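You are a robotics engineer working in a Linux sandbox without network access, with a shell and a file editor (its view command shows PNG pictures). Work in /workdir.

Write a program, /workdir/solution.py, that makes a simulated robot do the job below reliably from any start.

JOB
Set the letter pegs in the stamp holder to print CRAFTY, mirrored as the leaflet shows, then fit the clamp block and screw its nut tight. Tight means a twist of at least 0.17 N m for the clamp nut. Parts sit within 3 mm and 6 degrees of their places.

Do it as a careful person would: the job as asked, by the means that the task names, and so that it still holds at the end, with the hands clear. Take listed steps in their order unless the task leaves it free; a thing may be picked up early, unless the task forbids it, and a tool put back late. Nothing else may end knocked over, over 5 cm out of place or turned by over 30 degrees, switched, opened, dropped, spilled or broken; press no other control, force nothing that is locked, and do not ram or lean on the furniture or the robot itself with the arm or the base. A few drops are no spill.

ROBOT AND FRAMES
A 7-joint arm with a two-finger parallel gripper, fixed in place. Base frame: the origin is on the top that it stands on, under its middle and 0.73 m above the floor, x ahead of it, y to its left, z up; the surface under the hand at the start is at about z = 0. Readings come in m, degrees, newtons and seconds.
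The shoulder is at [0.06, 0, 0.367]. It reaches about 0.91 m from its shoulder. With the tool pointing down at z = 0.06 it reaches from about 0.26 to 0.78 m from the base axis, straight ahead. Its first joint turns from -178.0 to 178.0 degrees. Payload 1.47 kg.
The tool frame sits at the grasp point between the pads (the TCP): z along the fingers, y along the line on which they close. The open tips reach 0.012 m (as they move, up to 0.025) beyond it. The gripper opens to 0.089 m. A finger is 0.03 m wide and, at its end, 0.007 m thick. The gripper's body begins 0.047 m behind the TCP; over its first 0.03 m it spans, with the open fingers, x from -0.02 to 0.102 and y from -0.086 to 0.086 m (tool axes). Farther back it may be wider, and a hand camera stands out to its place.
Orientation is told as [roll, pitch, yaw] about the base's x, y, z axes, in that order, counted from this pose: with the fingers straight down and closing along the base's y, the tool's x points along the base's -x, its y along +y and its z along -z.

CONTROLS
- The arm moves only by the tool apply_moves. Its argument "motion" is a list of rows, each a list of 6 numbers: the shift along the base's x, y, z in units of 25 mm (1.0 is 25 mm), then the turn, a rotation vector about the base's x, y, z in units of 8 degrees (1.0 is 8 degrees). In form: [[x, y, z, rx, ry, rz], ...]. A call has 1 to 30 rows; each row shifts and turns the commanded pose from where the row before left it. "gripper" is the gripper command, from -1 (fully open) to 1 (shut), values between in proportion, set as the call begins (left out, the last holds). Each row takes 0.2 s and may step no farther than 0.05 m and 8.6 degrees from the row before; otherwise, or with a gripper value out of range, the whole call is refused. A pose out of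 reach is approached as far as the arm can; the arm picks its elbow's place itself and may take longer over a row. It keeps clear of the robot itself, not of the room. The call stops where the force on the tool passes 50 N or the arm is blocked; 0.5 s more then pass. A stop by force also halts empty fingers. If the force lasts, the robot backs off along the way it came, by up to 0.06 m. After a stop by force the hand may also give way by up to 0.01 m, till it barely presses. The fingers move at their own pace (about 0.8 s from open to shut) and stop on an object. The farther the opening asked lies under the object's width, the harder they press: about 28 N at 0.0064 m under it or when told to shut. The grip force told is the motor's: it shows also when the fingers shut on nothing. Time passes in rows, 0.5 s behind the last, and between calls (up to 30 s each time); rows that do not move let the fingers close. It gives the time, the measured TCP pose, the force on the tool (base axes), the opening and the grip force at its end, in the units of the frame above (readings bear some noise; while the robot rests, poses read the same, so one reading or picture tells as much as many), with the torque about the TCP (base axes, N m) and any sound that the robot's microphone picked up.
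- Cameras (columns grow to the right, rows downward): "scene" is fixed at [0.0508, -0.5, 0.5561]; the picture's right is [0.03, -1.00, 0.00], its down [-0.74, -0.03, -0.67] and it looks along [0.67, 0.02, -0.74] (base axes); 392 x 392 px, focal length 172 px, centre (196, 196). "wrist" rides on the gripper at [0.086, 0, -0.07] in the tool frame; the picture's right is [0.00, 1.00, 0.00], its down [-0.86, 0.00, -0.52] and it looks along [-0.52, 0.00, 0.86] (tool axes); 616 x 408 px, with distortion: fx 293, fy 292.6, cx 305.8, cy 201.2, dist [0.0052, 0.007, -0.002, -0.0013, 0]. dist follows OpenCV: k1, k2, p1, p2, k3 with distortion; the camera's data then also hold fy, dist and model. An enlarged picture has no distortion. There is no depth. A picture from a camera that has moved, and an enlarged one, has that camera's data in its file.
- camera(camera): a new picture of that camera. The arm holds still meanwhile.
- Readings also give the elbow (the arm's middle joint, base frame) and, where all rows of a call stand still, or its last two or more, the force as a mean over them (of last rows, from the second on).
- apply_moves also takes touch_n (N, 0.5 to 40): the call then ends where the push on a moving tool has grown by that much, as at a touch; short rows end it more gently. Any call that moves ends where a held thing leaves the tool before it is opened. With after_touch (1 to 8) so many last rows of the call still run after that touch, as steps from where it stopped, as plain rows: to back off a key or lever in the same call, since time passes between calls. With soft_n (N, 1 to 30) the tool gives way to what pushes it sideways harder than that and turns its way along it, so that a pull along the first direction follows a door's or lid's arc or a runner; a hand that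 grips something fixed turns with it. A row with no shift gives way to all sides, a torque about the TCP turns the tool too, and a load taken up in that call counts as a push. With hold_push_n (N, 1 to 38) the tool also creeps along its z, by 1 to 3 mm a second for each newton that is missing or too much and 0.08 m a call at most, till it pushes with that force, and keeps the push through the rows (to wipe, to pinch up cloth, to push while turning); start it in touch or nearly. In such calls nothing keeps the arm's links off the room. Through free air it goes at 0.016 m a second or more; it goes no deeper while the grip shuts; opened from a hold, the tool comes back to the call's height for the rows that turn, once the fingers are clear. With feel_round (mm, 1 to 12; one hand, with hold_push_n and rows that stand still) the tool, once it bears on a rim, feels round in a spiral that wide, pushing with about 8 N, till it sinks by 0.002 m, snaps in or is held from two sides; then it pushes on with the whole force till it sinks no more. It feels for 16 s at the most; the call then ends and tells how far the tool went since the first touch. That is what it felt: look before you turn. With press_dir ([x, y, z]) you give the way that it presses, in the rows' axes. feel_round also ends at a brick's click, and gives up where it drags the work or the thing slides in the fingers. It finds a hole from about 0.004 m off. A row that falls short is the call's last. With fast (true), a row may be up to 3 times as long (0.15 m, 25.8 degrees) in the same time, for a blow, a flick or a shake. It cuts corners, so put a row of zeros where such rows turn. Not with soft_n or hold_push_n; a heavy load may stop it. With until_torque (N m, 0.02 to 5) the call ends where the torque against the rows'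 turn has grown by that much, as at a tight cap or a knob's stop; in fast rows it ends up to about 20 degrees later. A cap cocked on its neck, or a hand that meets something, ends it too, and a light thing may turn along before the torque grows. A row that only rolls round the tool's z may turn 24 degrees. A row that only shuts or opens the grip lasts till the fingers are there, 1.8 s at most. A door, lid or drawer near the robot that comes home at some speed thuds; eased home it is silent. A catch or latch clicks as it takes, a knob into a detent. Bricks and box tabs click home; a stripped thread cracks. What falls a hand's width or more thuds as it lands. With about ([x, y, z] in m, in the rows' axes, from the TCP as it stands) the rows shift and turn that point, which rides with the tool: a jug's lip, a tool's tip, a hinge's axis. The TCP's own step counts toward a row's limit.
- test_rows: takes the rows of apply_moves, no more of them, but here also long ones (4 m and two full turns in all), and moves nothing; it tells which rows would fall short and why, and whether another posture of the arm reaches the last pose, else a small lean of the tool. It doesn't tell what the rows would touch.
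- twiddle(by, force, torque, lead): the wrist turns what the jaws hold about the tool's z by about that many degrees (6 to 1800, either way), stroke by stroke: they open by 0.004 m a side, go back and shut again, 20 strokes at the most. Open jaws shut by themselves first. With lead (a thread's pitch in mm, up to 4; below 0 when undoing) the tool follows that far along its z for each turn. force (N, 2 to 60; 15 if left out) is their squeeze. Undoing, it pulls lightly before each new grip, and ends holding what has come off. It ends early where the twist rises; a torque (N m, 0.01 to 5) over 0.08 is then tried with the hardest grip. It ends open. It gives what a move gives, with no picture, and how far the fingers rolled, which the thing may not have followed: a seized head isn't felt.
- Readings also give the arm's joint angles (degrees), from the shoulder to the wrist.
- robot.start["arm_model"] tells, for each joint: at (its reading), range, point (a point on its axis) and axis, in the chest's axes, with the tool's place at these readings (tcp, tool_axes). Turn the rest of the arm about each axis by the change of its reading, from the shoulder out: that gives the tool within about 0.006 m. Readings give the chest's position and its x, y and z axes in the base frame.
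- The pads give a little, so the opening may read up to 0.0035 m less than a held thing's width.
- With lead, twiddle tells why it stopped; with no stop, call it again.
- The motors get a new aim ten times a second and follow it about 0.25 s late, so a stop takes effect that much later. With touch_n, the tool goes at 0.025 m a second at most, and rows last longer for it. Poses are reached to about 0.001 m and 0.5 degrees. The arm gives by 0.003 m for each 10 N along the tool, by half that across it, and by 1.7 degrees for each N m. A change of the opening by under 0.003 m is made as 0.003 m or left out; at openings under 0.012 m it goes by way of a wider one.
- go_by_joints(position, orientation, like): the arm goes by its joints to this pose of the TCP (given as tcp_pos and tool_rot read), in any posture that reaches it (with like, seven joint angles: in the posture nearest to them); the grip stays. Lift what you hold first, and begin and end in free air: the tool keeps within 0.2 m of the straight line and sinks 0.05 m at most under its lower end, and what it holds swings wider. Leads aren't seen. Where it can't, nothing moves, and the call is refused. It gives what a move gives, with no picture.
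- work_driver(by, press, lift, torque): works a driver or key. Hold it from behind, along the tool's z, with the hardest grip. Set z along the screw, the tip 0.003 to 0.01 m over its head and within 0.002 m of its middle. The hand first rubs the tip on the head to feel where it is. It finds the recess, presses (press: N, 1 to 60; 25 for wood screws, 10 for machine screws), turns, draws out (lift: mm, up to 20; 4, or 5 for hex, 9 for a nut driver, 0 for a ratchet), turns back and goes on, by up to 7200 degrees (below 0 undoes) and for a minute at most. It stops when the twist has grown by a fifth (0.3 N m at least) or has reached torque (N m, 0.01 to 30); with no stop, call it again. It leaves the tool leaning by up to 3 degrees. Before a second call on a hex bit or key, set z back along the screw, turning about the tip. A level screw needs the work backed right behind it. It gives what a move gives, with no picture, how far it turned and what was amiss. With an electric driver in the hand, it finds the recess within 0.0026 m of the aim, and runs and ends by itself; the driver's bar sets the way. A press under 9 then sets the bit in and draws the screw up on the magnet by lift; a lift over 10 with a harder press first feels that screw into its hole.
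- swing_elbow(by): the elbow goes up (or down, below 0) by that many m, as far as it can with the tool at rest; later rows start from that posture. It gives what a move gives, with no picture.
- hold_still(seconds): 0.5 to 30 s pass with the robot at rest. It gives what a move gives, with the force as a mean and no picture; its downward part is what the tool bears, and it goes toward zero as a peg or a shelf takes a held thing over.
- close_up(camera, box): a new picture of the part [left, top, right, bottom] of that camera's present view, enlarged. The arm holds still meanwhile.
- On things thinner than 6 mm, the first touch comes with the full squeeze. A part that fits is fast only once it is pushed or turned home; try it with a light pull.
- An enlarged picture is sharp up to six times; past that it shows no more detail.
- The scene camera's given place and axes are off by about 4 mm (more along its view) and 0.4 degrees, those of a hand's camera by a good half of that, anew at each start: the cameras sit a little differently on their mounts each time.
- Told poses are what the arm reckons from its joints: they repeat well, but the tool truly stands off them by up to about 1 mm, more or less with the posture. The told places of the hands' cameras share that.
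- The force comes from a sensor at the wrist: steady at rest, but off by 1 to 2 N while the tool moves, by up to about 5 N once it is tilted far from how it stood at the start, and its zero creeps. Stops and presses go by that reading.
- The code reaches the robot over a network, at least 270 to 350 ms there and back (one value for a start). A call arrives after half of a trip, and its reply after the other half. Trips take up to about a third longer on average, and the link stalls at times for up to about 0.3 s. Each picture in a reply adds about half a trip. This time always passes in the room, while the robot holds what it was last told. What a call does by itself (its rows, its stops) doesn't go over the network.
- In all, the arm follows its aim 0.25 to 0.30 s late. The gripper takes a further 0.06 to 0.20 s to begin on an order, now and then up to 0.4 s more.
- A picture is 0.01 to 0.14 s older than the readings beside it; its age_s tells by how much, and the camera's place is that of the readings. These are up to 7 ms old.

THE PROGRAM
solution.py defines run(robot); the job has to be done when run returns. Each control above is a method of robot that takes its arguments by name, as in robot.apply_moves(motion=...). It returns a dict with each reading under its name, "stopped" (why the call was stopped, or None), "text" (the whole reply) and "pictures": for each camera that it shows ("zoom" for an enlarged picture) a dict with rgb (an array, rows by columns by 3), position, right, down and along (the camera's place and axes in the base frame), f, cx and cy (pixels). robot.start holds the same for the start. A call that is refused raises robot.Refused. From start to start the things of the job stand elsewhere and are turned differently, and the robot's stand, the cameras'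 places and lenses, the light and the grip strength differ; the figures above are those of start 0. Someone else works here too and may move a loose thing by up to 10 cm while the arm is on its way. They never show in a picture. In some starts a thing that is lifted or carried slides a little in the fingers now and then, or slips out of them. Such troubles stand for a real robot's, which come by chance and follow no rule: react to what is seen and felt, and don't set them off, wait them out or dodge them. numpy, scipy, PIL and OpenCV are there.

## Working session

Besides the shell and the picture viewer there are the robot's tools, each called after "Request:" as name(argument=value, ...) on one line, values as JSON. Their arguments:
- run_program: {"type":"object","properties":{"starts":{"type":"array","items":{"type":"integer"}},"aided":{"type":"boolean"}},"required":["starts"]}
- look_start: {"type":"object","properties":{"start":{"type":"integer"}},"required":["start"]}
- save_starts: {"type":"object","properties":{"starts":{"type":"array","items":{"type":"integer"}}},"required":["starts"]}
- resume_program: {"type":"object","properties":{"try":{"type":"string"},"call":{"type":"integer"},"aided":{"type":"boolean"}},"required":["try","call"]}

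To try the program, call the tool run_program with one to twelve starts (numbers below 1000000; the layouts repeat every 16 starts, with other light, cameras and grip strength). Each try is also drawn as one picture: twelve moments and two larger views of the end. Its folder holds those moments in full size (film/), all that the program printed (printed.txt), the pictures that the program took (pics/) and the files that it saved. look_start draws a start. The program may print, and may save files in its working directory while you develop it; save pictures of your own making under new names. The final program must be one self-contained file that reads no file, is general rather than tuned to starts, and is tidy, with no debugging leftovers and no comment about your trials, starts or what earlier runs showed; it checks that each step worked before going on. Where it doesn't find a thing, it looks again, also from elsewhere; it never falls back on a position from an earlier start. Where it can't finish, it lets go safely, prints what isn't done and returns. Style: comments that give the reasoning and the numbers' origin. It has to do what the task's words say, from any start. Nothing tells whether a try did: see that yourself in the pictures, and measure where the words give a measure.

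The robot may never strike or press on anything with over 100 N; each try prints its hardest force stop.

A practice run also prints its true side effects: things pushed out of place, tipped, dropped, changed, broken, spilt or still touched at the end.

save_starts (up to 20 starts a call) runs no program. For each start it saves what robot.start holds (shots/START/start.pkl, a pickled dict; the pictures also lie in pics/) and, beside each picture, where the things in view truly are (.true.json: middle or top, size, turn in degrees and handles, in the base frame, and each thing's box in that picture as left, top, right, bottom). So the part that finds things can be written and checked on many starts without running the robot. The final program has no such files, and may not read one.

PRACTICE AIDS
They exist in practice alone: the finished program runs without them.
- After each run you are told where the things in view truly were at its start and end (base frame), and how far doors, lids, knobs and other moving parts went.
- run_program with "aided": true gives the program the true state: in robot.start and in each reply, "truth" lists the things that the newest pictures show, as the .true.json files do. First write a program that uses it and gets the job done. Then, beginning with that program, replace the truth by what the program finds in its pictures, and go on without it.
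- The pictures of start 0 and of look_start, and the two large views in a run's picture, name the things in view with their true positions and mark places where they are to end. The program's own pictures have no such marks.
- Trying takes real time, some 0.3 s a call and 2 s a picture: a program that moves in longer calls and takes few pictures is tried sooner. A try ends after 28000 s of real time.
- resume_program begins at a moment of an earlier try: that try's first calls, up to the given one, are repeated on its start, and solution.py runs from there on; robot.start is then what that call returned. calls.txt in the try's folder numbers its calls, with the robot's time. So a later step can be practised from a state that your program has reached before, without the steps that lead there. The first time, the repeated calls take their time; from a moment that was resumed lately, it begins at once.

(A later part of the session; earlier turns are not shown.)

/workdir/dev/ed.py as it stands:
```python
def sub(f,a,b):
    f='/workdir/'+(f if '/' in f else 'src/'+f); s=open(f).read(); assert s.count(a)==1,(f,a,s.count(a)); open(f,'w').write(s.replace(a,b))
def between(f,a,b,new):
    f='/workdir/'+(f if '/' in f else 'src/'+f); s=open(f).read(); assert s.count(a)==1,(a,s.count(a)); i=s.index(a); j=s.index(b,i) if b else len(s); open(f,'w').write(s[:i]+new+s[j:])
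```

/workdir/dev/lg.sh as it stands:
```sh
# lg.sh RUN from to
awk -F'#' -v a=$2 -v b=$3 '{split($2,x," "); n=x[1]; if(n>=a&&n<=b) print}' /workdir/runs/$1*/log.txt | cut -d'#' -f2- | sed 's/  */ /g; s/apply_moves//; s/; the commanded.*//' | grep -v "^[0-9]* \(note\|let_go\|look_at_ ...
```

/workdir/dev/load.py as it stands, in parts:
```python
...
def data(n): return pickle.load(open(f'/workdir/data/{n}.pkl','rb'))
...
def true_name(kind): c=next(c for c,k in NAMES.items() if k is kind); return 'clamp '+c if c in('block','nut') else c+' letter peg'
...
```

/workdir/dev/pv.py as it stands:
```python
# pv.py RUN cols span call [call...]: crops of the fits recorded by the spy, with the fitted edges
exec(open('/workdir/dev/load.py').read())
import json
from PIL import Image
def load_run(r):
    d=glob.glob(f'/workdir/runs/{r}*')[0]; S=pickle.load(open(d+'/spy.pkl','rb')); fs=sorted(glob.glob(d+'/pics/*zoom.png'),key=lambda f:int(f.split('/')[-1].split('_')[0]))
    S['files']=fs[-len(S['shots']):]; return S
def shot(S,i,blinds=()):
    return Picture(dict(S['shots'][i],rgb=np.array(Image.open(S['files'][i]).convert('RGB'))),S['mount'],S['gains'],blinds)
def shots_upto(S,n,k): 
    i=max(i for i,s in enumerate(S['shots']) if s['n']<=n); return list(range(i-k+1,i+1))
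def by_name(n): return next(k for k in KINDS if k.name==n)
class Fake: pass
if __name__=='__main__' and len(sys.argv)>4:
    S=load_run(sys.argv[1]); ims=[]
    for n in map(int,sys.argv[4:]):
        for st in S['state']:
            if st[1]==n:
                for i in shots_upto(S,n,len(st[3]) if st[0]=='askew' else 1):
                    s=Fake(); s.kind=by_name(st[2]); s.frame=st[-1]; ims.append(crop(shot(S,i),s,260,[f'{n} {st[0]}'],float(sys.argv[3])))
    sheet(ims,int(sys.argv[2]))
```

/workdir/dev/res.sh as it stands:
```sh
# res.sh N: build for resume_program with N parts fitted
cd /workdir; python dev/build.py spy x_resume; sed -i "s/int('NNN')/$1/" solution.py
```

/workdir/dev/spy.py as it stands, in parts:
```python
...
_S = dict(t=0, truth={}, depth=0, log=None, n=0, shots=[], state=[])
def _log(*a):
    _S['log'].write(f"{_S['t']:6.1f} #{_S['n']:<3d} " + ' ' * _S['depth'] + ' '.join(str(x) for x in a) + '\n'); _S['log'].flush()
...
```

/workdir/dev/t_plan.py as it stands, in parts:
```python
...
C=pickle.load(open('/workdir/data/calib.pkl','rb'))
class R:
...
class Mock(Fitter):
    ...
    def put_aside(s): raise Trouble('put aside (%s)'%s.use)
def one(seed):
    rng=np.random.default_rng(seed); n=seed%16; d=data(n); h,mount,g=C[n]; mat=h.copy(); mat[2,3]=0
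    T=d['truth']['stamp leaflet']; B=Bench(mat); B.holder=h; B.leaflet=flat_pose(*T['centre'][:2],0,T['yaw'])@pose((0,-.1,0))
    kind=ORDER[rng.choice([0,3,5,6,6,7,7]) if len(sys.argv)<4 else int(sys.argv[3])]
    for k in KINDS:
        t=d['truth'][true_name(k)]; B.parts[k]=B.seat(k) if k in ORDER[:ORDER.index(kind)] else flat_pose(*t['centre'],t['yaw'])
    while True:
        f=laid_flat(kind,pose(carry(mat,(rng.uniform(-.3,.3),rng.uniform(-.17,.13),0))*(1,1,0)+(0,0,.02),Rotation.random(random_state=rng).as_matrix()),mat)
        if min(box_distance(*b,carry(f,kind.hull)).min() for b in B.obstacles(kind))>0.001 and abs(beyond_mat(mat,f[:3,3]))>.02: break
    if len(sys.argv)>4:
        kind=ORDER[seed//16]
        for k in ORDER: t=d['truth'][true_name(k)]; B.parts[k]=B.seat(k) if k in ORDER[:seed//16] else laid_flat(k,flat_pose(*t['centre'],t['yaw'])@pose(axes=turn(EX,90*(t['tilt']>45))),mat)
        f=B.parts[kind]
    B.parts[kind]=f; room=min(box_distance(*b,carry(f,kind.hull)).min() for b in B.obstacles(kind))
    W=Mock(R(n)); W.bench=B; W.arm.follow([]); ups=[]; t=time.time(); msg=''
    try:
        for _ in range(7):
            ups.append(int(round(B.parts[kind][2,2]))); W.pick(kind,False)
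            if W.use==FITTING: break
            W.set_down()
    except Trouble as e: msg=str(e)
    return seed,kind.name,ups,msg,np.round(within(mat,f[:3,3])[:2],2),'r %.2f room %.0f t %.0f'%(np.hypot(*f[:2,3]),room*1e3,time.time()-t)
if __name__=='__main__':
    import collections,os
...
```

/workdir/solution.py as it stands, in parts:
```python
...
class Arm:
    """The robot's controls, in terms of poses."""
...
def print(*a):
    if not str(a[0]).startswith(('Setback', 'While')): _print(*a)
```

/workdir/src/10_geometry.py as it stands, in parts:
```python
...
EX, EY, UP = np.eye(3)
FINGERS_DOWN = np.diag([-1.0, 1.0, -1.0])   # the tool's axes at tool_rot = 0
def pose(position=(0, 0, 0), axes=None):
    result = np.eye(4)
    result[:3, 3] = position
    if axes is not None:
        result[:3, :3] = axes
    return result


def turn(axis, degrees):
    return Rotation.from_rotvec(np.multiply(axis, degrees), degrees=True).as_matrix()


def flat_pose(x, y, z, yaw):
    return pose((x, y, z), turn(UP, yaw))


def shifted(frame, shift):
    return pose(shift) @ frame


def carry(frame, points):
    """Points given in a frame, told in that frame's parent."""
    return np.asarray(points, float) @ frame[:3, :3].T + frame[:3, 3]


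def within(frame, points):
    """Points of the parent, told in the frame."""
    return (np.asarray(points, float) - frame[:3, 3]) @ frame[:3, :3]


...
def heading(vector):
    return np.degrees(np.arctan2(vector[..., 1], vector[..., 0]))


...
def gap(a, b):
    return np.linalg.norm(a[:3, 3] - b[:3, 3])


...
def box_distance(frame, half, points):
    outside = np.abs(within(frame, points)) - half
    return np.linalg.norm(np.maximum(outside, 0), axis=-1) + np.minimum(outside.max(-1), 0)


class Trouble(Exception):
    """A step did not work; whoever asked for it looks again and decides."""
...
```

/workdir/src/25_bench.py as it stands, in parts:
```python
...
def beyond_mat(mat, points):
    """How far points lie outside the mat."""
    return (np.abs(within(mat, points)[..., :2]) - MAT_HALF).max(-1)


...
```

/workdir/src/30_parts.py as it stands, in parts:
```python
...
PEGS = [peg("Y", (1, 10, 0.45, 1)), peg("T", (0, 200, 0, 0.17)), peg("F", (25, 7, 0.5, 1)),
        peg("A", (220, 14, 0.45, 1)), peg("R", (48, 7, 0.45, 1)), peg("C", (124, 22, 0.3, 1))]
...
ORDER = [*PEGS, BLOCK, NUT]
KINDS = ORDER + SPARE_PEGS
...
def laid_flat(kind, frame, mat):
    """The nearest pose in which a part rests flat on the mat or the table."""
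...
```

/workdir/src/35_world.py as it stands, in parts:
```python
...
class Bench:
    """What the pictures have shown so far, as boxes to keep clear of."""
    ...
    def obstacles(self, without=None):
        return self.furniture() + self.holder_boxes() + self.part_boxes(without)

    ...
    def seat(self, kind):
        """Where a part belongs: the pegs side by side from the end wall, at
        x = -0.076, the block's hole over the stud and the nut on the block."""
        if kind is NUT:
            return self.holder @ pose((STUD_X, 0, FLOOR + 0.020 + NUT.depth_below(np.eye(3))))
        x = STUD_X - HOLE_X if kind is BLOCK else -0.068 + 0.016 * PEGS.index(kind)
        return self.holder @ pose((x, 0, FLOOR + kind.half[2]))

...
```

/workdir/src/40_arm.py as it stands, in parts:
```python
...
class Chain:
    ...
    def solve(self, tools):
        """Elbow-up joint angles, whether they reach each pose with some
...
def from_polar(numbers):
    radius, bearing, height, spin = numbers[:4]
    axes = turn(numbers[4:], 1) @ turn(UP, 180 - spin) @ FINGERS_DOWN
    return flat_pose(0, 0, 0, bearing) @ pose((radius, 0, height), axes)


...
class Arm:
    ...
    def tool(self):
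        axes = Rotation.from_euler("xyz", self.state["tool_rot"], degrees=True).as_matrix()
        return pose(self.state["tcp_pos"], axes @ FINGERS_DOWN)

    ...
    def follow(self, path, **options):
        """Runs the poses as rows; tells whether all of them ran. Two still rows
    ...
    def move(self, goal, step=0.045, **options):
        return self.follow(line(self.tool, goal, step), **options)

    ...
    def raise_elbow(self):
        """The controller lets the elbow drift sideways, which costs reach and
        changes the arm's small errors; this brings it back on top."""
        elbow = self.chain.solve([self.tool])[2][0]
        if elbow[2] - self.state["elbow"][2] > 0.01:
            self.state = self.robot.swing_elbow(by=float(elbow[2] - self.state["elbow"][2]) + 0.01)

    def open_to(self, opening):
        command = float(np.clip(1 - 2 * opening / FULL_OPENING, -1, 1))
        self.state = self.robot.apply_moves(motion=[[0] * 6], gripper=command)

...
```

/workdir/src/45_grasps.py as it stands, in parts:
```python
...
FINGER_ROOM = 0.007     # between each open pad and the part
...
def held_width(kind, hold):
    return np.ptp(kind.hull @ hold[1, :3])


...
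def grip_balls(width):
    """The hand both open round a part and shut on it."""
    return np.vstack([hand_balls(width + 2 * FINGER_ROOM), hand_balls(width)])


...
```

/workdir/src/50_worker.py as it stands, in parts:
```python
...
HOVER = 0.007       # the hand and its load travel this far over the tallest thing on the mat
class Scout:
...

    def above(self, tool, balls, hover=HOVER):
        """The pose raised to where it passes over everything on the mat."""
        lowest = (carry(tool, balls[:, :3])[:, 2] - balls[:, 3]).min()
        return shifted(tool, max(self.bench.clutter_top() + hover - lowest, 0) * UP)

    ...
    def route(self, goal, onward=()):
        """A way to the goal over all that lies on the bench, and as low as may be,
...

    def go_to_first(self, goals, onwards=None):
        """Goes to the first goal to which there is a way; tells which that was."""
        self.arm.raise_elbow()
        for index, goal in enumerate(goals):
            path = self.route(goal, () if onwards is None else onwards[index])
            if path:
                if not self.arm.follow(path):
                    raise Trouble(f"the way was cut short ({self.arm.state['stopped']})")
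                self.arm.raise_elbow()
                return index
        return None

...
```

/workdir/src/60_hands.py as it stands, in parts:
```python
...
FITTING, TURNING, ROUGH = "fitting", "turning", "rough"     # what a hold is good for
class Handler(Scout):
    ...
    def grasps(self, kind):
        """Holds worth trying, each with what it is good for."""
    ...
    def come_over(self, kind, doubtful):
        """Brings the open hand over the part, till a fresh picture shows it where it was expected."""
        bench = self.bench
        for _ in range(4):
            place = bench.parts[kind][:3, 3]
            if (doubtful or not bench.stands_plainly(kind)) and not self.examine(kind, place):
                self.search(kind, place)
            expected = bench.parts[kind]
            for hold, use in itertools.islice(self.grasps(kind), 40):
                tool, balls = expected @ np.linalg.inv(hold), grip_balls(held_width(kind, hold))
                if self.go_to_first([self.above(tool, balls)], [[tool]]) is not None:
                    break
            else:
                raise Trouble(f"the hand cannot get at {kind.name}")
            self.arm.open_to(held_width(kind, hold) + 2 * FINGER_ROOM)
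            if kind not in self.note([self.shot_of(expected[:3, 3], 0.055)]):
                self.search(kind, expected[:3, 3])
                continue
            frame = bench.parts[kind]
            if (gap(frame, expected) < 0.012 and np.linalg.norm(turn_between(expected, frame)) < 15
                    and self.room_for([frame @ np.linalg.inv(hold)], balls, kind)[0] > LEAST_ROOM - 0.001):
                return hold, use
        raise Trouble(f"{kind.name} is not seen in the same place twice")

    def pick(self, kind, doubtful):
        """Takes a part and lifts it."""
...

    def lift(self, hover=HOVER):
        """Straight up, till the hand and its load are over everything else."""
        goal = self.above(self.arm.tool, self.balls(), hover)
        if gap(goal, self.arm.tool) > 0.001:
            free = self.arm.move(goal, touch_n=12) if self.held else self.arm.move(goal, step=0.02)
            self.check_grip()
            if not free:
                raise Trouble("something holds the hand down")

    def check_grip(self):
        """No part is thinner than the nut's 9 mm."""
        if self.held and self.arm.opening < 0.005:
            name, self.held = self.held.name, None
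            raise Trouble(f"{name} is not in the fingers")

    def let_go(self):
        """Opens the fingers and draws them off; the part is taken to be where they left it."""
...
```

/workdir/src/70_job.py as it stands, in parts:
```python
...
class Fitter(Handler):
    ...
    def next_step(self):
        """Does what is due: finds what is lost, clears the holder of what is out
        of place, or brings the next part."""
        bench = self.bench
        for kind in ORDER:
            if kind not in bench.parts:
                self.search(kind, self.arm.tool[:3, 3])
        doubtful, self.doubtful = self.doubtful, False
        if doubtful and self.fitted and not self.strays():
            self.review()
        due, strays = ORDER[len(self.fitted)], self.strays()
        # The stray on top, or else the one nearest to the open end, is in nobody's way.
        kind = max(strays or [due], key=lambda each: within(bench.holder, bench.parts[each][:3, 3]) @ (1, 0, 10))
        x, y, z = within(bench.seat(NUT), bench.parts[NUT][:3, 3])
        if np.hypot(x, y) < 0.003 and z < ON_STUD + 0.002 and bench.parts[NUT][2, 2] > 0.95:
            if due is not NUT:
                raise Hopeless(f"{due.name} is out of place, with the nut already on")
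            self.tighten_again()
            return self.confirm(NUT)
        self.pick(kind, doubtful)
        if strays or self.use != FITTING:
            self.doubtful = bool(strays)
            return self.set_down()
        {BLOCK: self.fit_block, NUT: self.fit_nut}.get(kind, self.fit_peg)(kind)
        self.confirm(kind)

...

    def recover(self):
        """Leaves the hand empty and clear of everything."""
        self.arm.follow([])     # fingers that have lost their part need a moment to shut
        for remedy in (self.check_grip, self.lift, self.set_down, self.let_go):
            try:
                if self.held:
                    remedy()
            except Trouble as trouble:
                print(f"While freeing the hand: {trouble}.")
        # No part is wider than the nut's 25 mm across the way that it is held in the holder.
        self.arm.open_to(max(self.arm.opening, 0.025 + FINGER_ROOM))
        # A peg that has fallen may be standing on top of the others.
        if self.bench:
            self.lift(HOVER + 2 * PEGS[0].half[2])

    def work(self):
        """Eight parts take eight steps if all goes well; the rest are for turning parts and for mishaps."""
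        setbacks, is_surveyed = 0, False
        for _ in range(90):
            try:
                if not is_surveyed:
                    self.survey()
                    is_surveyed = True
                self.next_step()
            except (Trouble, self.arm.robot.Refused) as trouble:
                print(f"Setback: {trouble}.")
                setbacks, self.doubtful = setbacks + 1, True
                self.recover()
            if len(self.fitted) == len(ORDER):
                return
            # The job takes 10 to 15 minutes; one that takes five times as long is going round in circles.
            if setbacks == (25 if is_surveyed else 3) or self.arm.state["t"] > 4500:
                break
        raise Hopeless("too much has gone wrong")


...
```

```bash
cd /workdir; sh dev/lg.sh 032_start78 385 420; cat runs/032_start78/printed.txt | tail -30; grep -n "" runs/032_start78/calls.txt | sed -n 405,420p | cut -c1-400
```

```text
386 ~ held 0.96 [ 95. 97. 0. 50. 100.] was [ 9.1 0. 24.5] true [ 9.2 -0. 23. ]
386 = hold [ 9.1 0. 24.5] swivel 0.0 err [ 0.1 0. -0.5] dyaw 0.2 tilt 0/0
390 .  {'gripper': 1.0} z0.1247 w0.0000 F [-0.08, 0.17, 0.29] q7 -140 
390 !! FORCED DROP peg A
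390 !! peg A is not in the fingers
390 recover
393 search peg A
397 review
400 ~ seated 0.97 [97. 96. 0. 50. 70.]
400 = True [0.3 0.1 0. ] err [ 0.5 -0.4 -0.2] dyaw -0.0 tilt 0/0
400 ~ seated 0.94 [100. 83. 4. 50. 76.]
400 = True [-0. -0.4 0. ] err [ 0.2 -0.8 -0.2] dyaw -0.0 tilt 0/0
400 ~ seated 0.92 [ 97. 84. 10. 50. 100.]
400 = True [-0.3 0.1 0. ] err [-0.1 -0.4 -0.2] dyaw -0.0 tilt 0/0
400 pick peg A
400 examine peg A
409 ~ askew x3 peg A 0.94 [91. 97. 0. 50. 94.] at [-14.8 -44.8 14.6] err [-0.4 -0.7 0.6] dyaw 2.6 tilt 90/90
412 .  {} z0.1039 w0.0320 F [0.2, 0.1, 0.1] q7 176 {'out of reach, approached as far as the arm can': 'row 4 (row 4: joint 7 at its end (1 is at the shoulder); short by 0
412 !! the way was cut short (None)
412 !! the way was cut short (None)
412 recover
415 .  {} z0.1056 w0.0320 F [0.3, 0.2, 0.1] q7 176 {'out of reach, approached as far as the arm can': 'row 1 (row 1: joint 7 at its end (1 is at the shoulder); short by 0
415 !! something holds the hand down
415 Traceback (most recent call last):
During handling of the above exception, another exception occurred:

Traceback (most recent call last):
  File "solution.py", line 1999, in run
    try: _run(_Robot(robot))
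         ~~~~^^^^^^^^^^^^^^^
  File "solution.py", line 1918, in run
    fitter.work()
    ~~~~~~~~~~~^^
  File "solution.py", line 1906, in work
    self.recover()
    ~~~~~~~~~~~~^^
  File "solution.py", line 1957, in outer
    r = inner(self, *a, **k)
  File "solution.py", line 1892, in recover
    self.lift(HOVER + 2 * PEGS[0].half[2])
    ~~~~~~~~~^^^^^^^^^^^^^^^^^^^^^^^^^^^^^
  File "solution.py", line 1586, in lift
    raise Trouble("something holds the hand down")
<run_path>.Trouble: something holds the hand down

t 788 cpu 66 calls 415
405:405 768.3 s apply_moves
406:406 768.6 s close_up
407:407 769.2 s test_rows
408:408 772.9 s apply_moves
409:409 773.2 s close_up
410:410 775.8 s test_rows
411:411 782.7 s apply_moves
412:412 784.4 s apply_moves
413:413 785.7 s apply_moves
414:414 786.8 s apply_moves
415:415 787.8 s apply_moves
```

```bash
cd /workdir; sh dev/lg.sh 032_start53 140 185; ls runs/032_start53; cat dev/spy.py | head -80
```

```text
147 ~ askew x3 peg T 0.90 [85. 96. 9. 50. 99.] at [-56.6 -43.7 15.1] err [-0.7 -0. 1.1] dyaw 144.5 tilt 90/90
147 !! the hand cannot get at peg T
147 !! the hand cannot get at peg T
147 recover
149 review
152 ~ seated 0.97 [ 95. 99. 0. 50. 100.]
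152 = True [0.1 0.1 0. ] err [-0.6 0.2 0.2] dyaw -0.2 tilt 0/0
152 pick peg T
152 examine peg T
161 ~ askew x3 peg T 0.93 [91. 97. 9. 50. 99.] at [-56.5 -43.6 15.1] err [-0.5 -0.1 1.1] dyaw 161.3 tilt 90/90
161 !! the hand cannot get at peg T
161 !! the hand cannot get at peg T
161 recover
163 review
166 ~ seated 0.95 [ 92. 100. 1. 50. 100.]
166 = True [0.1 0.2 0. ] err [-0.5 0.1 0.2] dyaw -0.2 tilt 0/0
166 pick peg T
166 examine peg T
175 ~ askew x3 peg T 0.94 [92. 97. 9. 50. 99.] at [-56.6 -43.7 14.9] err [-0.7 -0. 0.9] dyaw 155.0 tilt 90/90
175 !! the hand cannot get at peg T
175 !! the hand cannot get at peg T
175 recover
177 review
180 ~ seated 0.97 [ 94. 100. 0. 50. 100.]
180 = True [0.2 0.2 0. ] err [-0.5 0.3 0.2] dyaw -0.2 tilt 0/0
180 pick peg T
180 examine peg T
calls.txt
film
film.png
log.txt
pics
printed.txt
solution.py
spy.pkl
# ---- dev only: logs what the program does, and compares with the truth when aided
import pickle, time, traceback
np.set_printoptions(precision=1, suppress=True, linewidth=200)
_NAMES = dict(zip(KINDS, ['red letter peg','white letter peg','orange letter peg','blue letter peg','yellow letter peg','green letter peg','clamp block','clamp nut','pink letter peg','purple letter peg']))
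_S = dict(t=0, truth={}, depth=0, log=None, n=0, shots=[], state=[])
def _log(*a):
    _S['log'].write(f"{_S['t']:6.1f} #{_S['n']:<3d} " + ' ' * _S['depth'] + ' '.join(str(x) for x in a) + '\n'); _S['log'].flush()
class _Robot:
    def __init__(s, robot): s._r = robot; s.start = robot.start; s.Refused = robot.Refused
    def __getattr__(s, name):
        def call(**kw):
            _S['n'] += 1
            r = getattr(s._r, name)(**kw)
            _S['t'] = r.get('t', _S['t'])
            if 'truth' in r and r.get('pictures'): _S['truth'] = {t['name']: t for t in r['truth']} if isinstance(r['truth'], list) else r['truth']
            odd = {k: v for k, v in r.items() if k not in ('t','tcp_pos','tool_rot','force','ft_torque','gripper_width','finger_force','joint angles','elbow','chest position','chest axes','stopped','text','pictures','truth','mean force') and 'joints allow' not in k and 'stops so' not in k}
            if name == 'close_up': _S['shots'].append(dict(r['pictures']['zoom'], n=_S['n'], truth=_S['truth']))
            if name not in ('test_rows','camera') and name != 'close_up' and name != 'swing_elbow' and (r['stopped'] or odd or name != 'apply_moves' or len(kw) > 1) and not ('gripper' in kw and kw['gripper'] < 1):
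                _log('.', name, {k: (round(v, 3) if isinstance(v, float) else v) for k, v in kw.items() if k != 'motion'}, 'z%.4f w%.4f' % (r['tcp_pos'][2], r['gripper_width']), 'F', r.get('mean force', r['force']), 'q7 %.0f' % r['joint angles'][6], str(r['stopped'] or '').replace('the force on the tool changed by as much as was asked','touch')[:50], str({k: v for k, v in odd.items() if 'stopped' not in k} or '')[:200])
            return r
        return call
def _err(kind, frame):
    T = _S['truth'].get(_NAMES[kind])
    if not T: return ''
    c = carry(frame, (0, 0, 0.001 if 'peg' in kind.name else -0.0015 * (kind is NUT)))
    return f"err {(c - T['centre']) * 1e3} dyaw {wrap(heading(frame[:3,0]) - T['yaw']):.1f} tilt {angle(frame[:3,2], UP):.0f}/{T.get('tilt')}"
def _wrap(cls, name, after=None):
    inner = getattr(cls, name)
    def outer(self, *a, **k):
        _log(name, *[x.name for x in a if isinstance(x, Kind)]); _S['depth'] += 1
        try:
            r = inner(self, *a, **k)
            if after: after(self, r, *a)
            return r
        except Trouble as t: _log('!!', t); raise
        finally: _S['depth'] -= 1
    setattr(cls, name, outer)
def _after_note(self, found, *a):
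    for k, s in found.items():
        if len(a[0]) > 2 or np.linalg.norm(s.pictures[0].pixels(s.frame[:3,3]) - np.array(s.pictures[0].rgb.shape[1::-1]) / 2) < 120 or s.score < .75:
            _log(f'= {k.name} {s.score:.2f} at', within(self.bench.mat, s.frame[:3,3]) * 1e3, _err(k, self.bench.parts[k]))
def _after_cal(self, r):
    T = _S['truth'].get('stamp holder'); h = self.bench.holder
    _log('= mount', self.mount[:3,3] * 1e3, 'holder z %.1f' % (h[2,3] * 1e3), *(((h[:2,3] - T['centre'][:2]) * 1e3, 'dyaw %.2f' % wrap(heading(h[:3,0]) - T['yaw'])) if T else ()))
def _after_hold(self, r, *a):
    _log('= hold', self.hold[:3,3] * 1e3, 'swivel %.1f' % np.degrees(np.arcsin(self.hold[0,2])), _err(self.held, self.arm.tool @ self.hold))
def _after_seated(self, r, kind, shot):
    T = _S['truth'].get(_NAMES[kind]); H = _S['truth'].get('stamp holder')
    _log('=', r, within(self.bench.seat(kind), self.bench.parts[kind][:3,3]) * 1e3, _err(kind, self.bench.parts[kind]))
def _after_over(self, r, kind, *a):
    _log('=', r[1], 'w %.0f' % (held_width(kind, r[0]) * 1e3), 'hold', r[0][:3,3] * 1e3, 'pitch %.0f' % angle((self.bench.parts[kind] @ np.linalg.inv(r[0]))[:3,2], -UP))
_AFTER = dict(note=_after_note, calibrate=_after_cal, look_at_hold=_after_hold, is_seated=_after_seated, come_over=_after_over)
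for _cls in (Scout, Handler, Fitter):
    for _name, _f in list(vars(_cls).items()):
        if callable(_f) and _name not in ('__init__','balls','above','reachable','route','go_to_first','go_to_view','shoot','develop','shot_of','work','lower','room_for','best_first','grasps','check_grip','lift','shots_over','room_for_links','strays','round_nut','lets_go_on','can_hold','confirm','next_step') and not _name.startswith('_') and not getattr(_f, 'quiet', 0):
            _wrap(_cls, _name, _AFTER.get(_name))
_sight_held, _sight_seated = sight_held, sight_seated
def sight_held(*a):
    T = _S['truth'].get(_NAMES[a[1]])
    s = _sight_held(*a); _log('~ held %.2f' % s.score, np.round(s.terms * 100), 'was', a[3][:3,3] * 1e3, 'true', T and within(a[2], T['centre']) * 1e3); _S['state'].append(('held', _S['n'], a[1].name, a[0].camera, a[0].blinds, a[2:], s.frame)); return s
def sight_seated(*a):
    s = _sight_seated(*a); _log('~ seated %.2f' % s.score, np.round(s.terms * 100)); _S['state'].append(('seated', _S['n'], a[1].name, a[0].camera, a[0].blinds, a[2:], s.frame)); return s
_sight_askew = sight_askew
def sight_askew(*a):
    s = _sight_askew(*a); _log('~ askew x%d %s %.2f' % (len(a[0]), a[1].name, s.score), np.round(s.terms * 100), 'at', within(_S['me'].bench.mat, s.frame[:3,3]) * 1e3, _err(a[1], s.frame))
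    if len(a[0]) > 1: pickle.dump((a[0], a[1].name, a[2:], s.frame, _S['truth'].get(_NAMES[a[1]])), open('askew%d.pkl' % _S['n'], 'wb')) if 0 else _S['state'].append(('askew', _S['n'], a[1].name, [p.camera for p in a[0]], [p.blinds for p in a[0]], a[2:], s.frame))
    return s
_init = Scout.__init__
def _keep(self, robot): _S['me'] = self; _init(self, robot)
Scout.__init__ = _keep
_run = run
def run(robot):
    _S['log'] = open('log.txt', 'w'); t0 = time.process_time()
    try: _run(_Robot(robot))
    except Exception: _log(traceback.format_exc()); print(traceback.format_exc()[-700:])
    me = _S['me']
    print('t %.0f cpu %.0f calls %d' % (_S['t'], time.process_time() - t0, _S['n']))
    pickle.dump(dict(shots=[{k: v for k, v in s.items() if k != 'rgb'} for s in _S['shots']], state=_S['state'], mount=me.mount, gains=me.gains, holder=me.bench and me.bench.holder, leaflet=me.bench and me.bench.leaflet), open('spy.pkl', 'wb'))
_Sighting = Sighting
class Sighting(_Sighting):
```

```bash
cd /workdir; cat dev/x_resume.py; cat dev/build.py; cat > dev/x_probe.py <<'EOF'
def run(robot):
    import pickle
    arm = Arm(robot) if 'arm_model' in robot.start and 'pictures' in robot.start and 'wrist' in robot.start['pictures'] else None
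    st = robot.start
    print(st['joint angles'], st['tcp_pos'], st['tool_rot'], st['elbow'], st['text'][-600:])
EOF
python dev/build.py x_probe; tail -5 solution.py
```

```text
# dev: for resume_program, the first N parts count as fitted
_N = int('NNN')
_cal = Scout.calibrate
def _cal2(self):
    _cal(self); self.fitted = ORDER[:_N]
    for k in self.fitted: self.bench.parts[k] = self.bench.seat(k)
Scout.calibrate = _cal2
_run2 = run
def run(robot):
    robot.start.setdefault('pictures', {})['wrist'] = robot.camera(camera='wrist')['pictures']['wrist']
    robot.start.update({k: v for k, v in robot.apply_moves(motion=[[0] * 6], gripper=0).items() if k != 'pictures'})
    _run2(robot)
import glob,sys
s='\n\n'.join(open(f).read() for f in sorted(glob.glob('/workdir/src/*.py')))
for extra in sys.argv[1:]: s+='\n\n'+open(f'/workdir/dev/{extra}.py').read()
open('/workdir/solution.py','w').write(s); compile(s,'solution.py','exec'); print(len(s.splitlines()),'lines')
1930 lines
def run(robot):
    import pickle
    arm = Arm(robot) if 'arm_model' in robot.start and 'pictures' in robot.start and 'wrist' in robot.start['pictures'] else None
    st = robot.start
    print(st['joint angles'], st['tcp_pos'], st['tool_rot'], st['elbow'], st['text'][-600:])
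```

```bash
cd /workdir; cat > dev/x_probe.py <<'EOF'
def run(robot):
    np.set_printoptions(precision=1, suppress=True, linewidth=200)
    robot.start.setdefault('pictures', {})['wrist'] = robot.camera(camera='wrist')['pictures']['wrist']
    arm = Arm(robot)
    def show(tag):
        j, g, e, w = arm.chain.solve([arm.tool])
        print(tag, 'real', np.array(arm.state['joint angles']), 'mine', j[0], g, 'elbow', np.array(arm.state['elbow']) * 1e3, e[0] * 1e3, arm.state['tcp_pos'], arm.state['tool_rot'])
    show('start'); print(robot.start['text'][-500:])
    print(np.degrees(arm.chain.limits).T)
    arm.raise_elbow(); show('raised')
    j = arm.chain.solve([arm.tool])[0][0]
    up = shifted(arm.tool, 0.03 * UP)
    j = arm.chain.solve([up])[0][0]
    arm.state = robot.go_by_joints(position=list(up[:3, 3]), orientation=list(arm.state['tool_rot']), like=list(j)); show('by joints'); print(arm.state['t'])
EOF
python dev/build.py x_probe
```

```text
1939 lines
```

Request:
resume_program(try="032_start78", call=412, aided=true)

```text
start 78: the program ran to its end; ended at 791 s after 3 calls; force stops 0; side effects: none; picture: runs/033_start78/film.png
truly, at the start (base frame, m): red letter peg middle [0.672, 0.373, 0.018], turned -36.0 degrees; white letter peg middle [0.122, 0.428, 0.024], turned -115.0 degrees; orange letter peg middle [0.405, 0.391, 0.024], turned 159.0 degrees; blue letter peg middle [-0.025, 0.274, 0.008], turned -160.0 degrees; yellow letter peg middle [0.333, 0.43, 0.024], turned 112.0 degrees; green letter peg middle [0.301, 0.231, 0.024], turned -35.0 degrees; clamp block middle [0.543, 0.267, 0.016], turned 96.0 degrees; clamp nut middle [0.341, 0.486, 0.006], turned 82.0 degrees; stamp holder middle [0.305, 0.33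, 0.033], turned 0.0 degrees; stamp project board middle [0.305, 0.33, 0.007], turned 0.0 degrees; purple letter peg middle [0.075, 0.4, 0.024], turned 90.0 degrees; stamp leaflet middle [0.252, 0.613, 0.133], turned 0.0 degrees; pink letter peg middle [0.445, 0.26, 0.024], turned 0.0 degrees
truly, at the end (base frame, m): red letter peg middle [0.236, 0.329, 0.046], turned 0.0 degrees; white letter peg middle [0.252, 0.329, 0.046], turned 0.0 degrees; orange letter peg middle [0.268, 0.329, 0.046], turned 0.0 degrees; blue letter peg middle [0.291, 0.284, 0.014], turned 93.0 degrees; yellow letter peg middle [0.333, 0.43, 0.024], turned 112.0 degrees; green letter peg middle [0.304, 0.228, 0.024], turned -38.0 degrees; clamp block middle [0.543, 0.267, 0.016], turned 96.0 degrees; clamp nut middle [0.341, 0.486, 0.006], turned 82.0 degrees; stamp holder middle [0.305, 0.329, 0.033], turned 0.0 degrees; stamp project board middle [0.305, 0.33, 0.007], turned 0.0 degrees; pink letter peg middle [0.445, 0.26, 0.024], turned 0.0 degrees; purple letter peg middle [0.075, 0.4, 0.024], turned 90.0 degrees; stamp leaflet middle [0.252, 0.613, 0.133], turned 0.0 degrees
start real [ 76.3  50.3 -58.  137.7 -90.2 -68.5 175.6] mine [ 35.3   9.8   6.2 151.3  70.8  27.3  21.5] [ True] elbow [160.9 225.9 533.1] [139.3  63.1 647. ] [0.2935, 0.2701, 0.1038] [-10.3, -26.4, 135.7]
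 135.7]
force: [0.2, 0.1, 0.1]
ft_torque: [-0.02, 0.04, 0.01]
gripper_width: 0.032
finger_force: 0.1
joint angles: [76.3, 50.3, -58.0, 137.7, -90.2, -68.5, 175.6]
elbow: [0.1609, 0.2259, 0.5331]
out of reach, approached as far as the arm can: row 4 (row 4: joint 7 at its end (1 is at the shoulder); short by 0.002 m and 8.0 degrees)
joints allow a turn about the tool's z of: [0.0, -350.0]
chest position: [-0.0001, 0.0, 0.3671]
chest axes: [[1.0, 0.0001, 0.0], [-0.0001, 1.0, 0.0], [0.0, 0.0, 1.0]]
[[-175. -116. -175.   -3. -175.  -95. -175.]
 [ 175.  118.  175.  181.  175.  178.  175.]]
raised real [ 74.   47.8 -55.7 137.8 -91.5 -65.7 175.5] mine [ 35.3   9.8   6.2 151.4  70.8  27.3  21.5] [ True] elbow [167.1 216.  542.1] [139.3  63.1 647. ] [0.2936, 0.2698, 0.1037] [-10.3, -26.4, 135.7]
by joints real [ 38.4   2.9   2.4 153.4  63.   30.   30.2] mine [ 37.7   3.1   3.  153.3  62.9  30.   30.3] [ True] elbow [110.9  44.  656.9] [112.1  43.9 656.9] [0.2937, 0.2703, 0.1334] [-10.1, -26.2, 135.5]
791.3
```

```bash
cd /workdir; cat src/10_geometry.py; cat > /tmp/e.py <<'EOF'
exec(open('/workdir/dev/ed.py').read())
sub('40_arm', '''    def open_to(self, opening):''', '''    def is_twisted(self):
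        """Whether the controller has let the wrist turn over, or run its last joint to its end at 175 degrees."""
        joints = self.state["joint angles"]
        return abs(joints[4] - self.chain.solve([self.tool])[0][0, 4]) > 100 or abs(joints[6]) > 173

    def go_by_joints(self, tool):
        """Goes to the pose in the elbow-up posture that all plans here count on."""
        orientation = Rotation.from_matrix(tool[:3, :3] @ FINGERS_DOWN).as_euler("xyz", degrees=True)
        self.state = self.robot.go_by_joints(position=tool[:3, 3].tolist(), orientation=orientation.tolist(),
                                             like=self.chain.solve([tool])[0][0].tolist())

    def open_to(self, opening):''')
sub('50_worker', '''    def go_to_first(self, goals, onwards=None):
        """Goes to the first goal to which there is a way; tells which that was."""
        self.arm.raise_elbow()
''', '''    def untwist(self):
        """Brings the arm back to its usual posture, high over the mat's middle. A move
        by the joints may sink by 50 mm, so the hand first rises by twice that, with
        its last joint turning away from its end."""
        arm = self.arm
        roll = -15 * np.sign(arm.state["joint angles"][6])
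        arm.move(shifted(arm.tool, 0.1 * UP) @ pose(axes=turn(UP, roll)), step=0.025)
        middle = self.bench.mat[:3, 3]
        arm.go_by_joints(from_polar([np.hypot(*middle[:2]), heading(middle), 0.3, 0, 0, 0, 0]))
        self.check_grip()

    def go_to_first(self, goals, onwards=None):
        """Goes to the first goal to which there is a way; tells which that was."""
        self.arm.raise_elbow()
        if self.arm.is_twisted():
            self.untwist()
''')
sub('60_hands', '''    def check_grip(self):
        """No part is thinner than the nut's 9 mm."""
        if self.held and self.arm.opening < 0.005:
            name, self.held = self.held.name, None
            raise Trouble(f"{name} is not in the fingers")

''', '')
sub('50_worker', '''    def above(self, tool, balls, hover=HOVER):''', '''    def check_grip(self):
        """No part is thinner than the nut's 9 mm."""
        if self.held and self.arm.opening < 0.005:
            name, self.held = self.held.name, None
            raise Trouble(f"{name} is not in the fingers")

    def above(self, tool, balls, hover=HOVER):''')
between('70_job', '    def recover(self):', '    def work(self):', '''    def stand_clear(self):
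        # No part is wider than the nut's 25 mm across the way that it is held in the holder.
        self.arm.open_to(max(self.arm.opening, 0.025 + FINGER_ROOM))
        # A peg that has fallen may be standing on top of the others.
        self.lift(HOVER + 2 * PEGS[0].half[2])

    def recover(self):
        """Leaves the hand empty and clear of everything."""
        self.arm.follow([])     # fingers that have lost their part need a moment to shut
        for remedy in (self.check_grip, self.lift, self.set_down, self.let_go, self.stand_clear):
            try:
                if self.held or (self.bench and remedy == self.stand_clear):
                    remedy()
            except (Trouble, self.arm.robot.Refused) as trouble:
                print(f"While freeing the hand: {trouble}.")

''')
EOF
cat dev/ed.py; python /tmp/e.py; grep -n "def recover" -B8 -A14 src/70_job.py
```

```text
import itertools

import cv2
import numpy as np
from scipy.optimize import least_squares
from scipy.spatial.transform import Rotation

# ---------------------------------------------------------------- geometry
# Poses are 4 x 4 matrices, lengths are in m and angles in degrees.

EX, EY, UP = np.eye(3)
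FINGERS_DOWN = np.diag([-1.0, 1.0, -1.0])   # the tool's axes at tool_rot = 0


def pose(position=(0, 0, 0), axes=None):
    result = np.eye(4)
    result[:3, 3] = position
    if axes is not None:
        result[:3, :3] = axes
    return result


def turn(axis, degrees):
    return Rotation.from_rotvec(np.multiply(axis, degrees), degrees=True).as_matrix()


def flat_pose(x, y, z, yaw):
    return pose((x, y, z), turn(UP, yaw))


def shifted(frame, shift):
    return pose(shift) @ frame


def carry(frame, points):
    """Points given in a frame, told in that frame's parent."""
    return np.asarray(points, float) @ frame[:3, :3].T + frame[:3, 3]


def within(frame, points):
    """Points of the parent, told in the frame."""
    return (np.asarray(points, float) - frame[:3, 3]) @ frame[:3, :3]


def unit(vector):
    return vector / np.maximum(np.linalg.norm(vector, axis=-1, keepdims=True), 1e-12)


def wrap(degrees):
    return (degrees + 180) % 360 - 180


def heading(vector):
    return np.degrees(np.arctan2(vector[..., 1], vector[..., 0]))


def angle(a, b):
    return np.degrees(np.arccos(np.clip(np.sum(unit(a) * unit(b), -1), -1, 1)))


def swing(a, b):
    """The shortest rotation that takes direction a to direction b."""
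    return turn(unit(np.cross(a, b + 1e-9 * np.array([1, 2, 3]))), angle(a, b))


def turn_between(a, b):
    return Rotation.from_matrix(b[:3, :3] @ a[:3, :3].T).as_rotvec(degrees=True)


def gap(a, b):
    return np.linalg.norm(a[:3, 3] - b[:3, 3])


def slab(x, y, z):
    """A box, as its pose and half sizes, from its ranges along the three axes."""
    ranges = np.array([x, y, z], float)
    return pose(ranges.mean(1)), np.abs(ranges[:, 1] - ranges[:, 0]) / 2


def moved(frame, boxes):
    return [(frame @ box, half) for box, half in boxes]


def box_distance(frame, half, points):
    outside = np.abs(within(frame, points)) - half
    return np.linalg.norm(np.maximum(outside, 0), axis=-1) + np.minimum(outside.max(-1), 0)


class Trouble(Exception):
    """A step did not work; whoever asked for it looks again and decides."""


class Hopeless(Exception):
    """Trying again would not help."""


def sub(f,a,b):
    f='/workdir/'+(f if '/' in f else 'src/'+f); s=open(f).read(); assert s.count(a)==1,(f,a,s.count(a)); open(f,'w').write(s.replace(a,b))
def between(f,a,b,new):
    f='/workdir/'+(f if '/' in f else 'src/'+f); s=open(f).read(); assert s.count(a)==1,(a,s.count(a)); i=s.index(a); j=s.index(b,i) if b else len(s); open(f,'w').write(s[:i]+new+s[j:])
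192-            self.doubtful = bool(strays)
193-            return self.set_down()
194-        {BLOCK: self.fit_block, NUT: self.fit_nut}.get(kind, self.fit_peg)(kind)
195-        self.confirm(kind)
196-
197-    def strays(self):
198-        return [kind for kind in ORDER if kind not in self.fitted and self.bench.is_on_holder(kind)]
199-
200:    def recover(self):
201-        """Leaves the hand empty and clear of everything."""
202-        self.arm.follow([])     # fingers that have lost their part need a moment to shut
203-        for remedy in (self.check_grip, self.lift, self.set_down, self.let_go):
204-            try:
205-                if self.held:
206-                    remedy()
207-            except Trouble as trouble:
208-                print(f"While freeing the hand: {trouble}.")
209-        # No part is wider than the nut's 25 mm across the way that it is held in the holder.
210-        self.arm.open_to(max(self.arm.opening, 0.025 + FINGER_ROOM))
211-        # A peg that has fallen may be standing on top of the others.
212-        if self.bench:
213-            self.lift(HOVER + 2 * PEGS[0].half[2])
214-Traceback (most recent call last):
  File "/tmp/e.py", line 2, in <module>
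    sub('40_arm', '''    def open_to(self, opening):''', '''    def is_twisted(self):
    ~~~^^^^^^^^^^^^^^^^^^^^^^^^^^^^^^^^^^^^^^^^^^^^^^^^^^^^^^^^^^^^^^^^^^^^^^^^^^^^^^
            """Whether the controller has let the wrist turn over, or run its last joint to its end at 175 degrees."""
            ^^^^^^^^^^^^^^^^^^^^^^^^^^^^^^^^^^^^^^^^^^^^^^^^^^^^^^^^^^^^^^^^^^^^^^^^^^^^^^^^^^^^^^^^^^^^^^^^^^^^^^^^^^
    ...<8 lines>...
    
    
        def open_to(self, opening):''')
        ^^^^^^^^^^^^^^^^^^^^^^^^^^^^^^^
  File "<string>", line 2, in sub
FileNotFoundError: [Errno 2] No such file or directory: '/workdir/src/40_arm'
```

```bash
cd /workdir; sed -i "s/sub('\([0-9a-z_]*\)',/sub('\1.py',/; s/between('\([0-9a-z_]*\)',/between('\1.py',/" /tmp/e.py; python - <<'EOF'
s=open('/tmp/e.py').read()
i=s.index("between('70_job.py'")
s=s[:i]+'''between('70_job.py', '    def recover(self):', '    def work(self):', \'\'\'    def attempt(self, remedy):
        try:
            remedy()
        except (Trouble, self.arm.robot.Refused) as trouble:
            print(f"While freeing the hand: {trouble}.")

    def recover(self):
        """Leaves the hand empty and clear of everything."""
        self.arm.follow([])     # fingers that have lost their part need a moment to shut
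        for remedy in (self.check_grip, self.lift, self.set_down, self.let_go):
            if self.held:
                self.attempt(remedy)
        # No part is wider than the nut's 25 mm across the way that it is held in the holder.
        self.arm.open_to(max(self.arm.opening, 0.025 + FINGER_ROOM))
        # A peg that has fallen may be standing on top of the others.
        if self.bench:
            self.attempt(lambda: self.lift(HOVER + 2 * PEGS[0].half[2]))

\'\'\')
'''
open('/tmp/e.py','w').write(s)
EOF
python /tmp/e.py; grep -n "def recover" -B8 -A14 src/70_job.py; python dev/pv.py 032_start53 3 1 155 158 161
```

```text
198-        return [kind for kind in ORDER if kind not in self.fitted and self.bench.is_on_holder(kind)]
199-
200-    def attempt(self, remedy):
201-        try:
202-            remedy()
203-        except (Trouble, self.arm.robot.Refused) as trouble:
204-            print(f"While freeing the hand: {trouble}.")
205-
206:    def recover(self):
207-        """Leaves the hand empty and clear of everything."""
208-        self.arm.follow([])     # fingers that have lost their part need a moment to shut
209-        for remedy in (self.check_grip, self.lift, self.set_down, self.let_go):
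210-            if self.held:
211-                self.attempt(remedy)
212-        # No part is wider than the nut's 25 mm across the way that it is held in the holder.
213-        self.arm.open_to(max(self.arm.opening, 0.025 + FINGER_ROOM))
214-        # A peg that has fallen may be standing on top of the others.
215-        if self.bench:
216-            self.attempt(lambda: self.lift(HOVER + 2 * PEGS[0].half[2]))
217-
218-    def work(self):
219-        """Eight parts take eight steps if all goes well; the rest are for turning parts and for mishaps."""
220-        setbacks, is_surveyed = 0, False
```

View /workdir/pics/show.png

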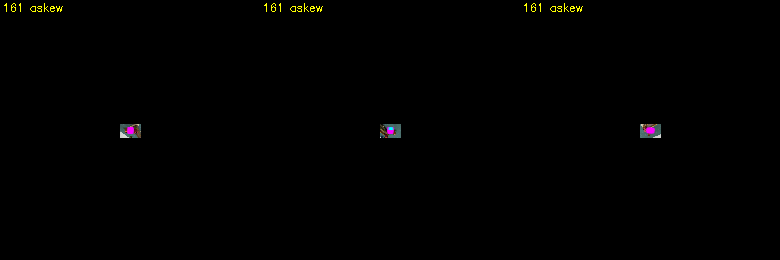

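```bash
cd /workdir; python dev/pv.py 032_start53 3 0.08 161
```

```text
(no output)
```

View /workdir/pics/show.png

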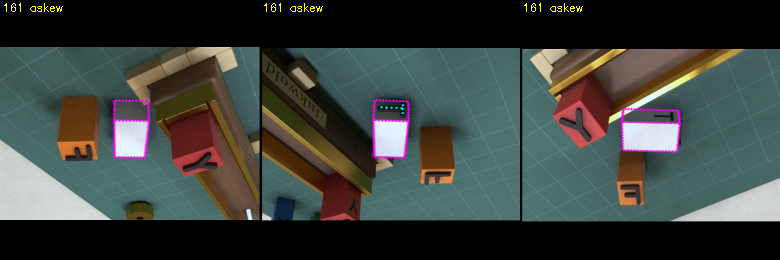

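```bash
cd /workdir; nproc; cat > dev/t_block.py <<'EOF'
# which realistic drops leave a part that can't be taken, and what is in the way. t_block.py seed count
src=open('/workdir/dev/t_plan.py').read(); exec(src[:src.index('def one(')])
def scene(seed):
    rng=np.random.default_rng(seed); n=seed%16; d=data(n); h,mount,g=C[n]; mat=h.copy(); mat[2,3]=0
    T=d['truth']['stamp leaflet']; B=Bench(mat); B.holder=h; B.leaflet=flat_pose(*T['centre'][:2],0,T['yaw'])@pose((0,-.1,0))
    i=rng.integers(8); kind=ORDER[i]
    for k in KINDS:
        t=d['truth'][true_name(k)]; B.parts[k]=B.seat(k) if k in ORDER[:i] else laid_flat(k,flat_pose(*t['centre'],t['yaw'])@pose(axes=turn(EX,90*(t['tilt']>45))),mat)
    a,b=B.parts[kind][:3,3],B.seat(kind)[:3,3]
    while True:
        p=a+min(1,rng.uniform(0,1.3))*(b-a)+rng.normal(0,.025,3)
        f=laid_flat(kind,pose(p*(1,1,0)+(0,0,.02),Rotation.random(random_state=rng).as_matrix()),mat)
        room=min(box_distance(*bx,carry(f,kind.hull)).min() for bx in B.obstacles(kind))
        edges=np.vstack([carry(B.parts[k],k.hull) for k in KINDS if k is not kind])
        if room>0.0003 and box_distance(f,kind.half,edges).min()>0 and abs(beyond_mat(mat,f[:3,3]))>.015: break
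    B.parts[kind]=f
    W=Mock(R(n)); W.bench=B; W.fitted=list(ORDER[:i]); W.arm.follow([])
    return W,kind,room
def can(W,kind):
    e=W.bench.parts[kind]
    for hold,use in itertools.islice(W.grasps(kind),40):
        tool,balls=e@np.linalg.inv(hold),grip_balls(held_width(kind,hold))
        if W.route(W.above(tool,balls),[tool]): return use
def one(seed):
    W,kind,room=scene(seed); B=W.bench
    use=can(W,kind); why=''
    if not use:
        why='other'
        for k in sorted(KINDS,key=lambda k:gap(B.parts[k],B.parts[kind]))[1:4]:
            if k in W.fitted: continue
            f=B.parts.pop(k); u=can(W,kind); B.parts[k]=f
            if u:
                why=('job part' if k in ORDER else 'spare')+('' if can(W,k) else ' blocked too'); break
    return seed,kind.name,use,why,np.round(within(B.mat,B.parts[kind][:3,3])*1e3),np.round(B.parts[kind][2,:3]),round(room*1e3),round(np.hypot(*B.parts[kind][:2,3]),2)
if __name__=='__main__':
    import collections,os
    res=Pool(os.cpu_count()).map(one,range(int(sys.argv[1]),int(sys.argv[1])+int(sys.argv[2])),chunksize=4)
    print(collections.Counter((r[2],r[3]) for r in res))
    for r in res:
        if r[3] and r[3]!='job part': print(*r)
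EOF
time OMP_NUM_THREADS=1 python dev/t_block.py 0 400
```

```text
2
Counter({('turning', ''): 331, ('fitting', ''): 66, ('rough', ''): 3})
real	3m5.031s
user	5m58.426s
sys	0m2.760s
```

```bash
cd /workdir; python - <<'EOF'
exec(open('/workdir/dev/ed.py').read())
sub('dev/t_block.py', "        if room>0.0003 and", "        if len(sys.argv)>3 and room>.004: continue\n        if room>0.0003 and")
EOF
time OMP_NUM_THREADS=1 python dev/t_block.py 1000 300 hard
```

```text
Counter({('turning', ''): 269, ('fitting', ''): 20, ('rough', ''): 9, (None, 'job part'): 2})
real	2m43.671s
user	5m20.947s
sys	0m1.875s
```

```bash
cd /workdir; python - <<'EOF'
exec(open('/workdir/dev/ed.py').read())
sub('10_geometry.py', '''class Hopeless(Exception):''', '''class HemmedIn(Trouble):
    """The fingers find no room round a part."""


class Hopeless(Exception):''')
sub('60_hands.py', '''raise Trouble(f"the hand cannot get at {kind.name}")''', '''raise HemmedIn(f"the hand cannot get at {kind.name}")''')
sub('70_job.py', '''        self.pick(kind, doubtful)
        if strays or self.use != FITTING:
''', '''        self.pick_or_neighbour(kind, doubtful)
        if strays or self.held is not due or self.use != FITTING:
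''')
sub('60_hands.py', '''    def lift(self, hover=HOVER):''', '''    def pick_or_neighbour(self, kind, doubtful):
        """Takes the part or, if it is hemmed in, a loose one that may be in the way:
        the open fingers of a leaning hand need up to 80 mm of room."""
        parts = self.bench.parts
        gaps = {each: gap(parts[each], parts[kind]) for each in ORDER if each in parts and each not in self.fitted}
        for each in sorted(gaps, key=gaps.get):
            if gaps[each] < 0.08:
                with contextlib.suppress(HemmedIn):
                    return self.pick(each, doubtful or each is not kind)
        raise Trouble(f"the hand cannot get at {kind.name}")

    def lift(self, hover=HOVER):''')
sub('10_geometry.py', 'import itertools\n', 'import contextlib\nimport itertools\n')
sub('dev/spy.py', "'next_step')", "'next_step','attempt','pick_or_neighbour')")
sub('dev/spy.py', "            if name == 'close_up': _S['shots']", "            if name == 'go_by_joints': _log('!! by joints', kw, r['joint angles'])\n            if name == 'close_up': _S['shots']")
EOF
sh dev/res.sh 1; cp -r src backup/src_$(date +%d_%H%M)
```

```text
2068 lines
```

Request:
resume_program(try="032_start53", call=149, aided=true)

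```text
start 53: the program ran to its end; ended at 1022 s after 334 calls; force stops 0; side effects: none; picture: runs/034_start53/film.png
truly, at the start (base frame, m): red letter peg middle [0.382, -0.652, 0.024], turned -150.0 degrees; white letter peg middle [0.352, -0.507, 0.024], turned -151.0 degrees; orange letter peg middle [0.219, -0.325, 0.024], turned -121.0 degrees; blue letter peg middle [0.375, -0.303, 0.024], turned -56.0 degrees; yellow letter peg middle [0.389, -0.531, 0.024], turned -59.0 degrees; green letter peg middle [0.366, -0.264, 0.024], turned -56.0 degrees; clamp block middle [0.299, -0.133, 0.016], turned 83.0 degrees; clamp nut middle [0.188, -0.45, 0.012], turned 178.0 degrees; purple letter peg middle [0.35, -0.175, 0.024], turned 0.0 degrees; stamp holder middle [0.28, -0.405, 0.033], turned -90.0 degrees; stamp leaflet middle [0.567, -0.363, 0.133], turned -93.0 degrees; stamp project board middle [0.28, -0.405, 0.007], turned -90.0 degrees; pink letter peg middle [0.21, -0.545, 0.024], turned -90.0 degrees
truly, at the end (base frame, m): red letter peg middle [0.28, -0.337, 0.046], turned -90.0 degrees; white letter peg middle [0.28, -0.352, 0.046], turned -90.0 degrees; orange letter peg middle [0.279, -0.368, 0.046], turned -90.0 degrees; blue letter peg middle [0.279, -0.384, 0.046], turned -90.0 degrees; yellow letter peg middle [0.279, -0.4, 0.046], turned -90.0 degrees; green letter peg middle [0.279, -0.417, 0.046], turned -90.0 degrees; clamp block middle [0.279, -0.451, 0.038], turned -90.0 degrees; clamp nut middle [0.28, -0.465, 0.054], turned 31.0 degrees; stamp holder middle [0.28, -0.405, 0.033], turned -90.0 degrees; stamp project board middle [0.28, -0.405, 0.007], turned -90.0 degrees; pink letter peg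 middle [0.21, -0.545, 0.024], turned -90.0 degrees; purple letter peg middle [0.35, -0.175, 0.024], turned 0.0 degrees; stamp leaflet middle [0.567, -0.363, 0.133], turned -93.0 degrees
Setback: clamp block is not in the fingers.
Setback: clamp block is not in the fingers.
The stamp is set and its nut is tight.
t 1021 cpu 40 calls 332
```

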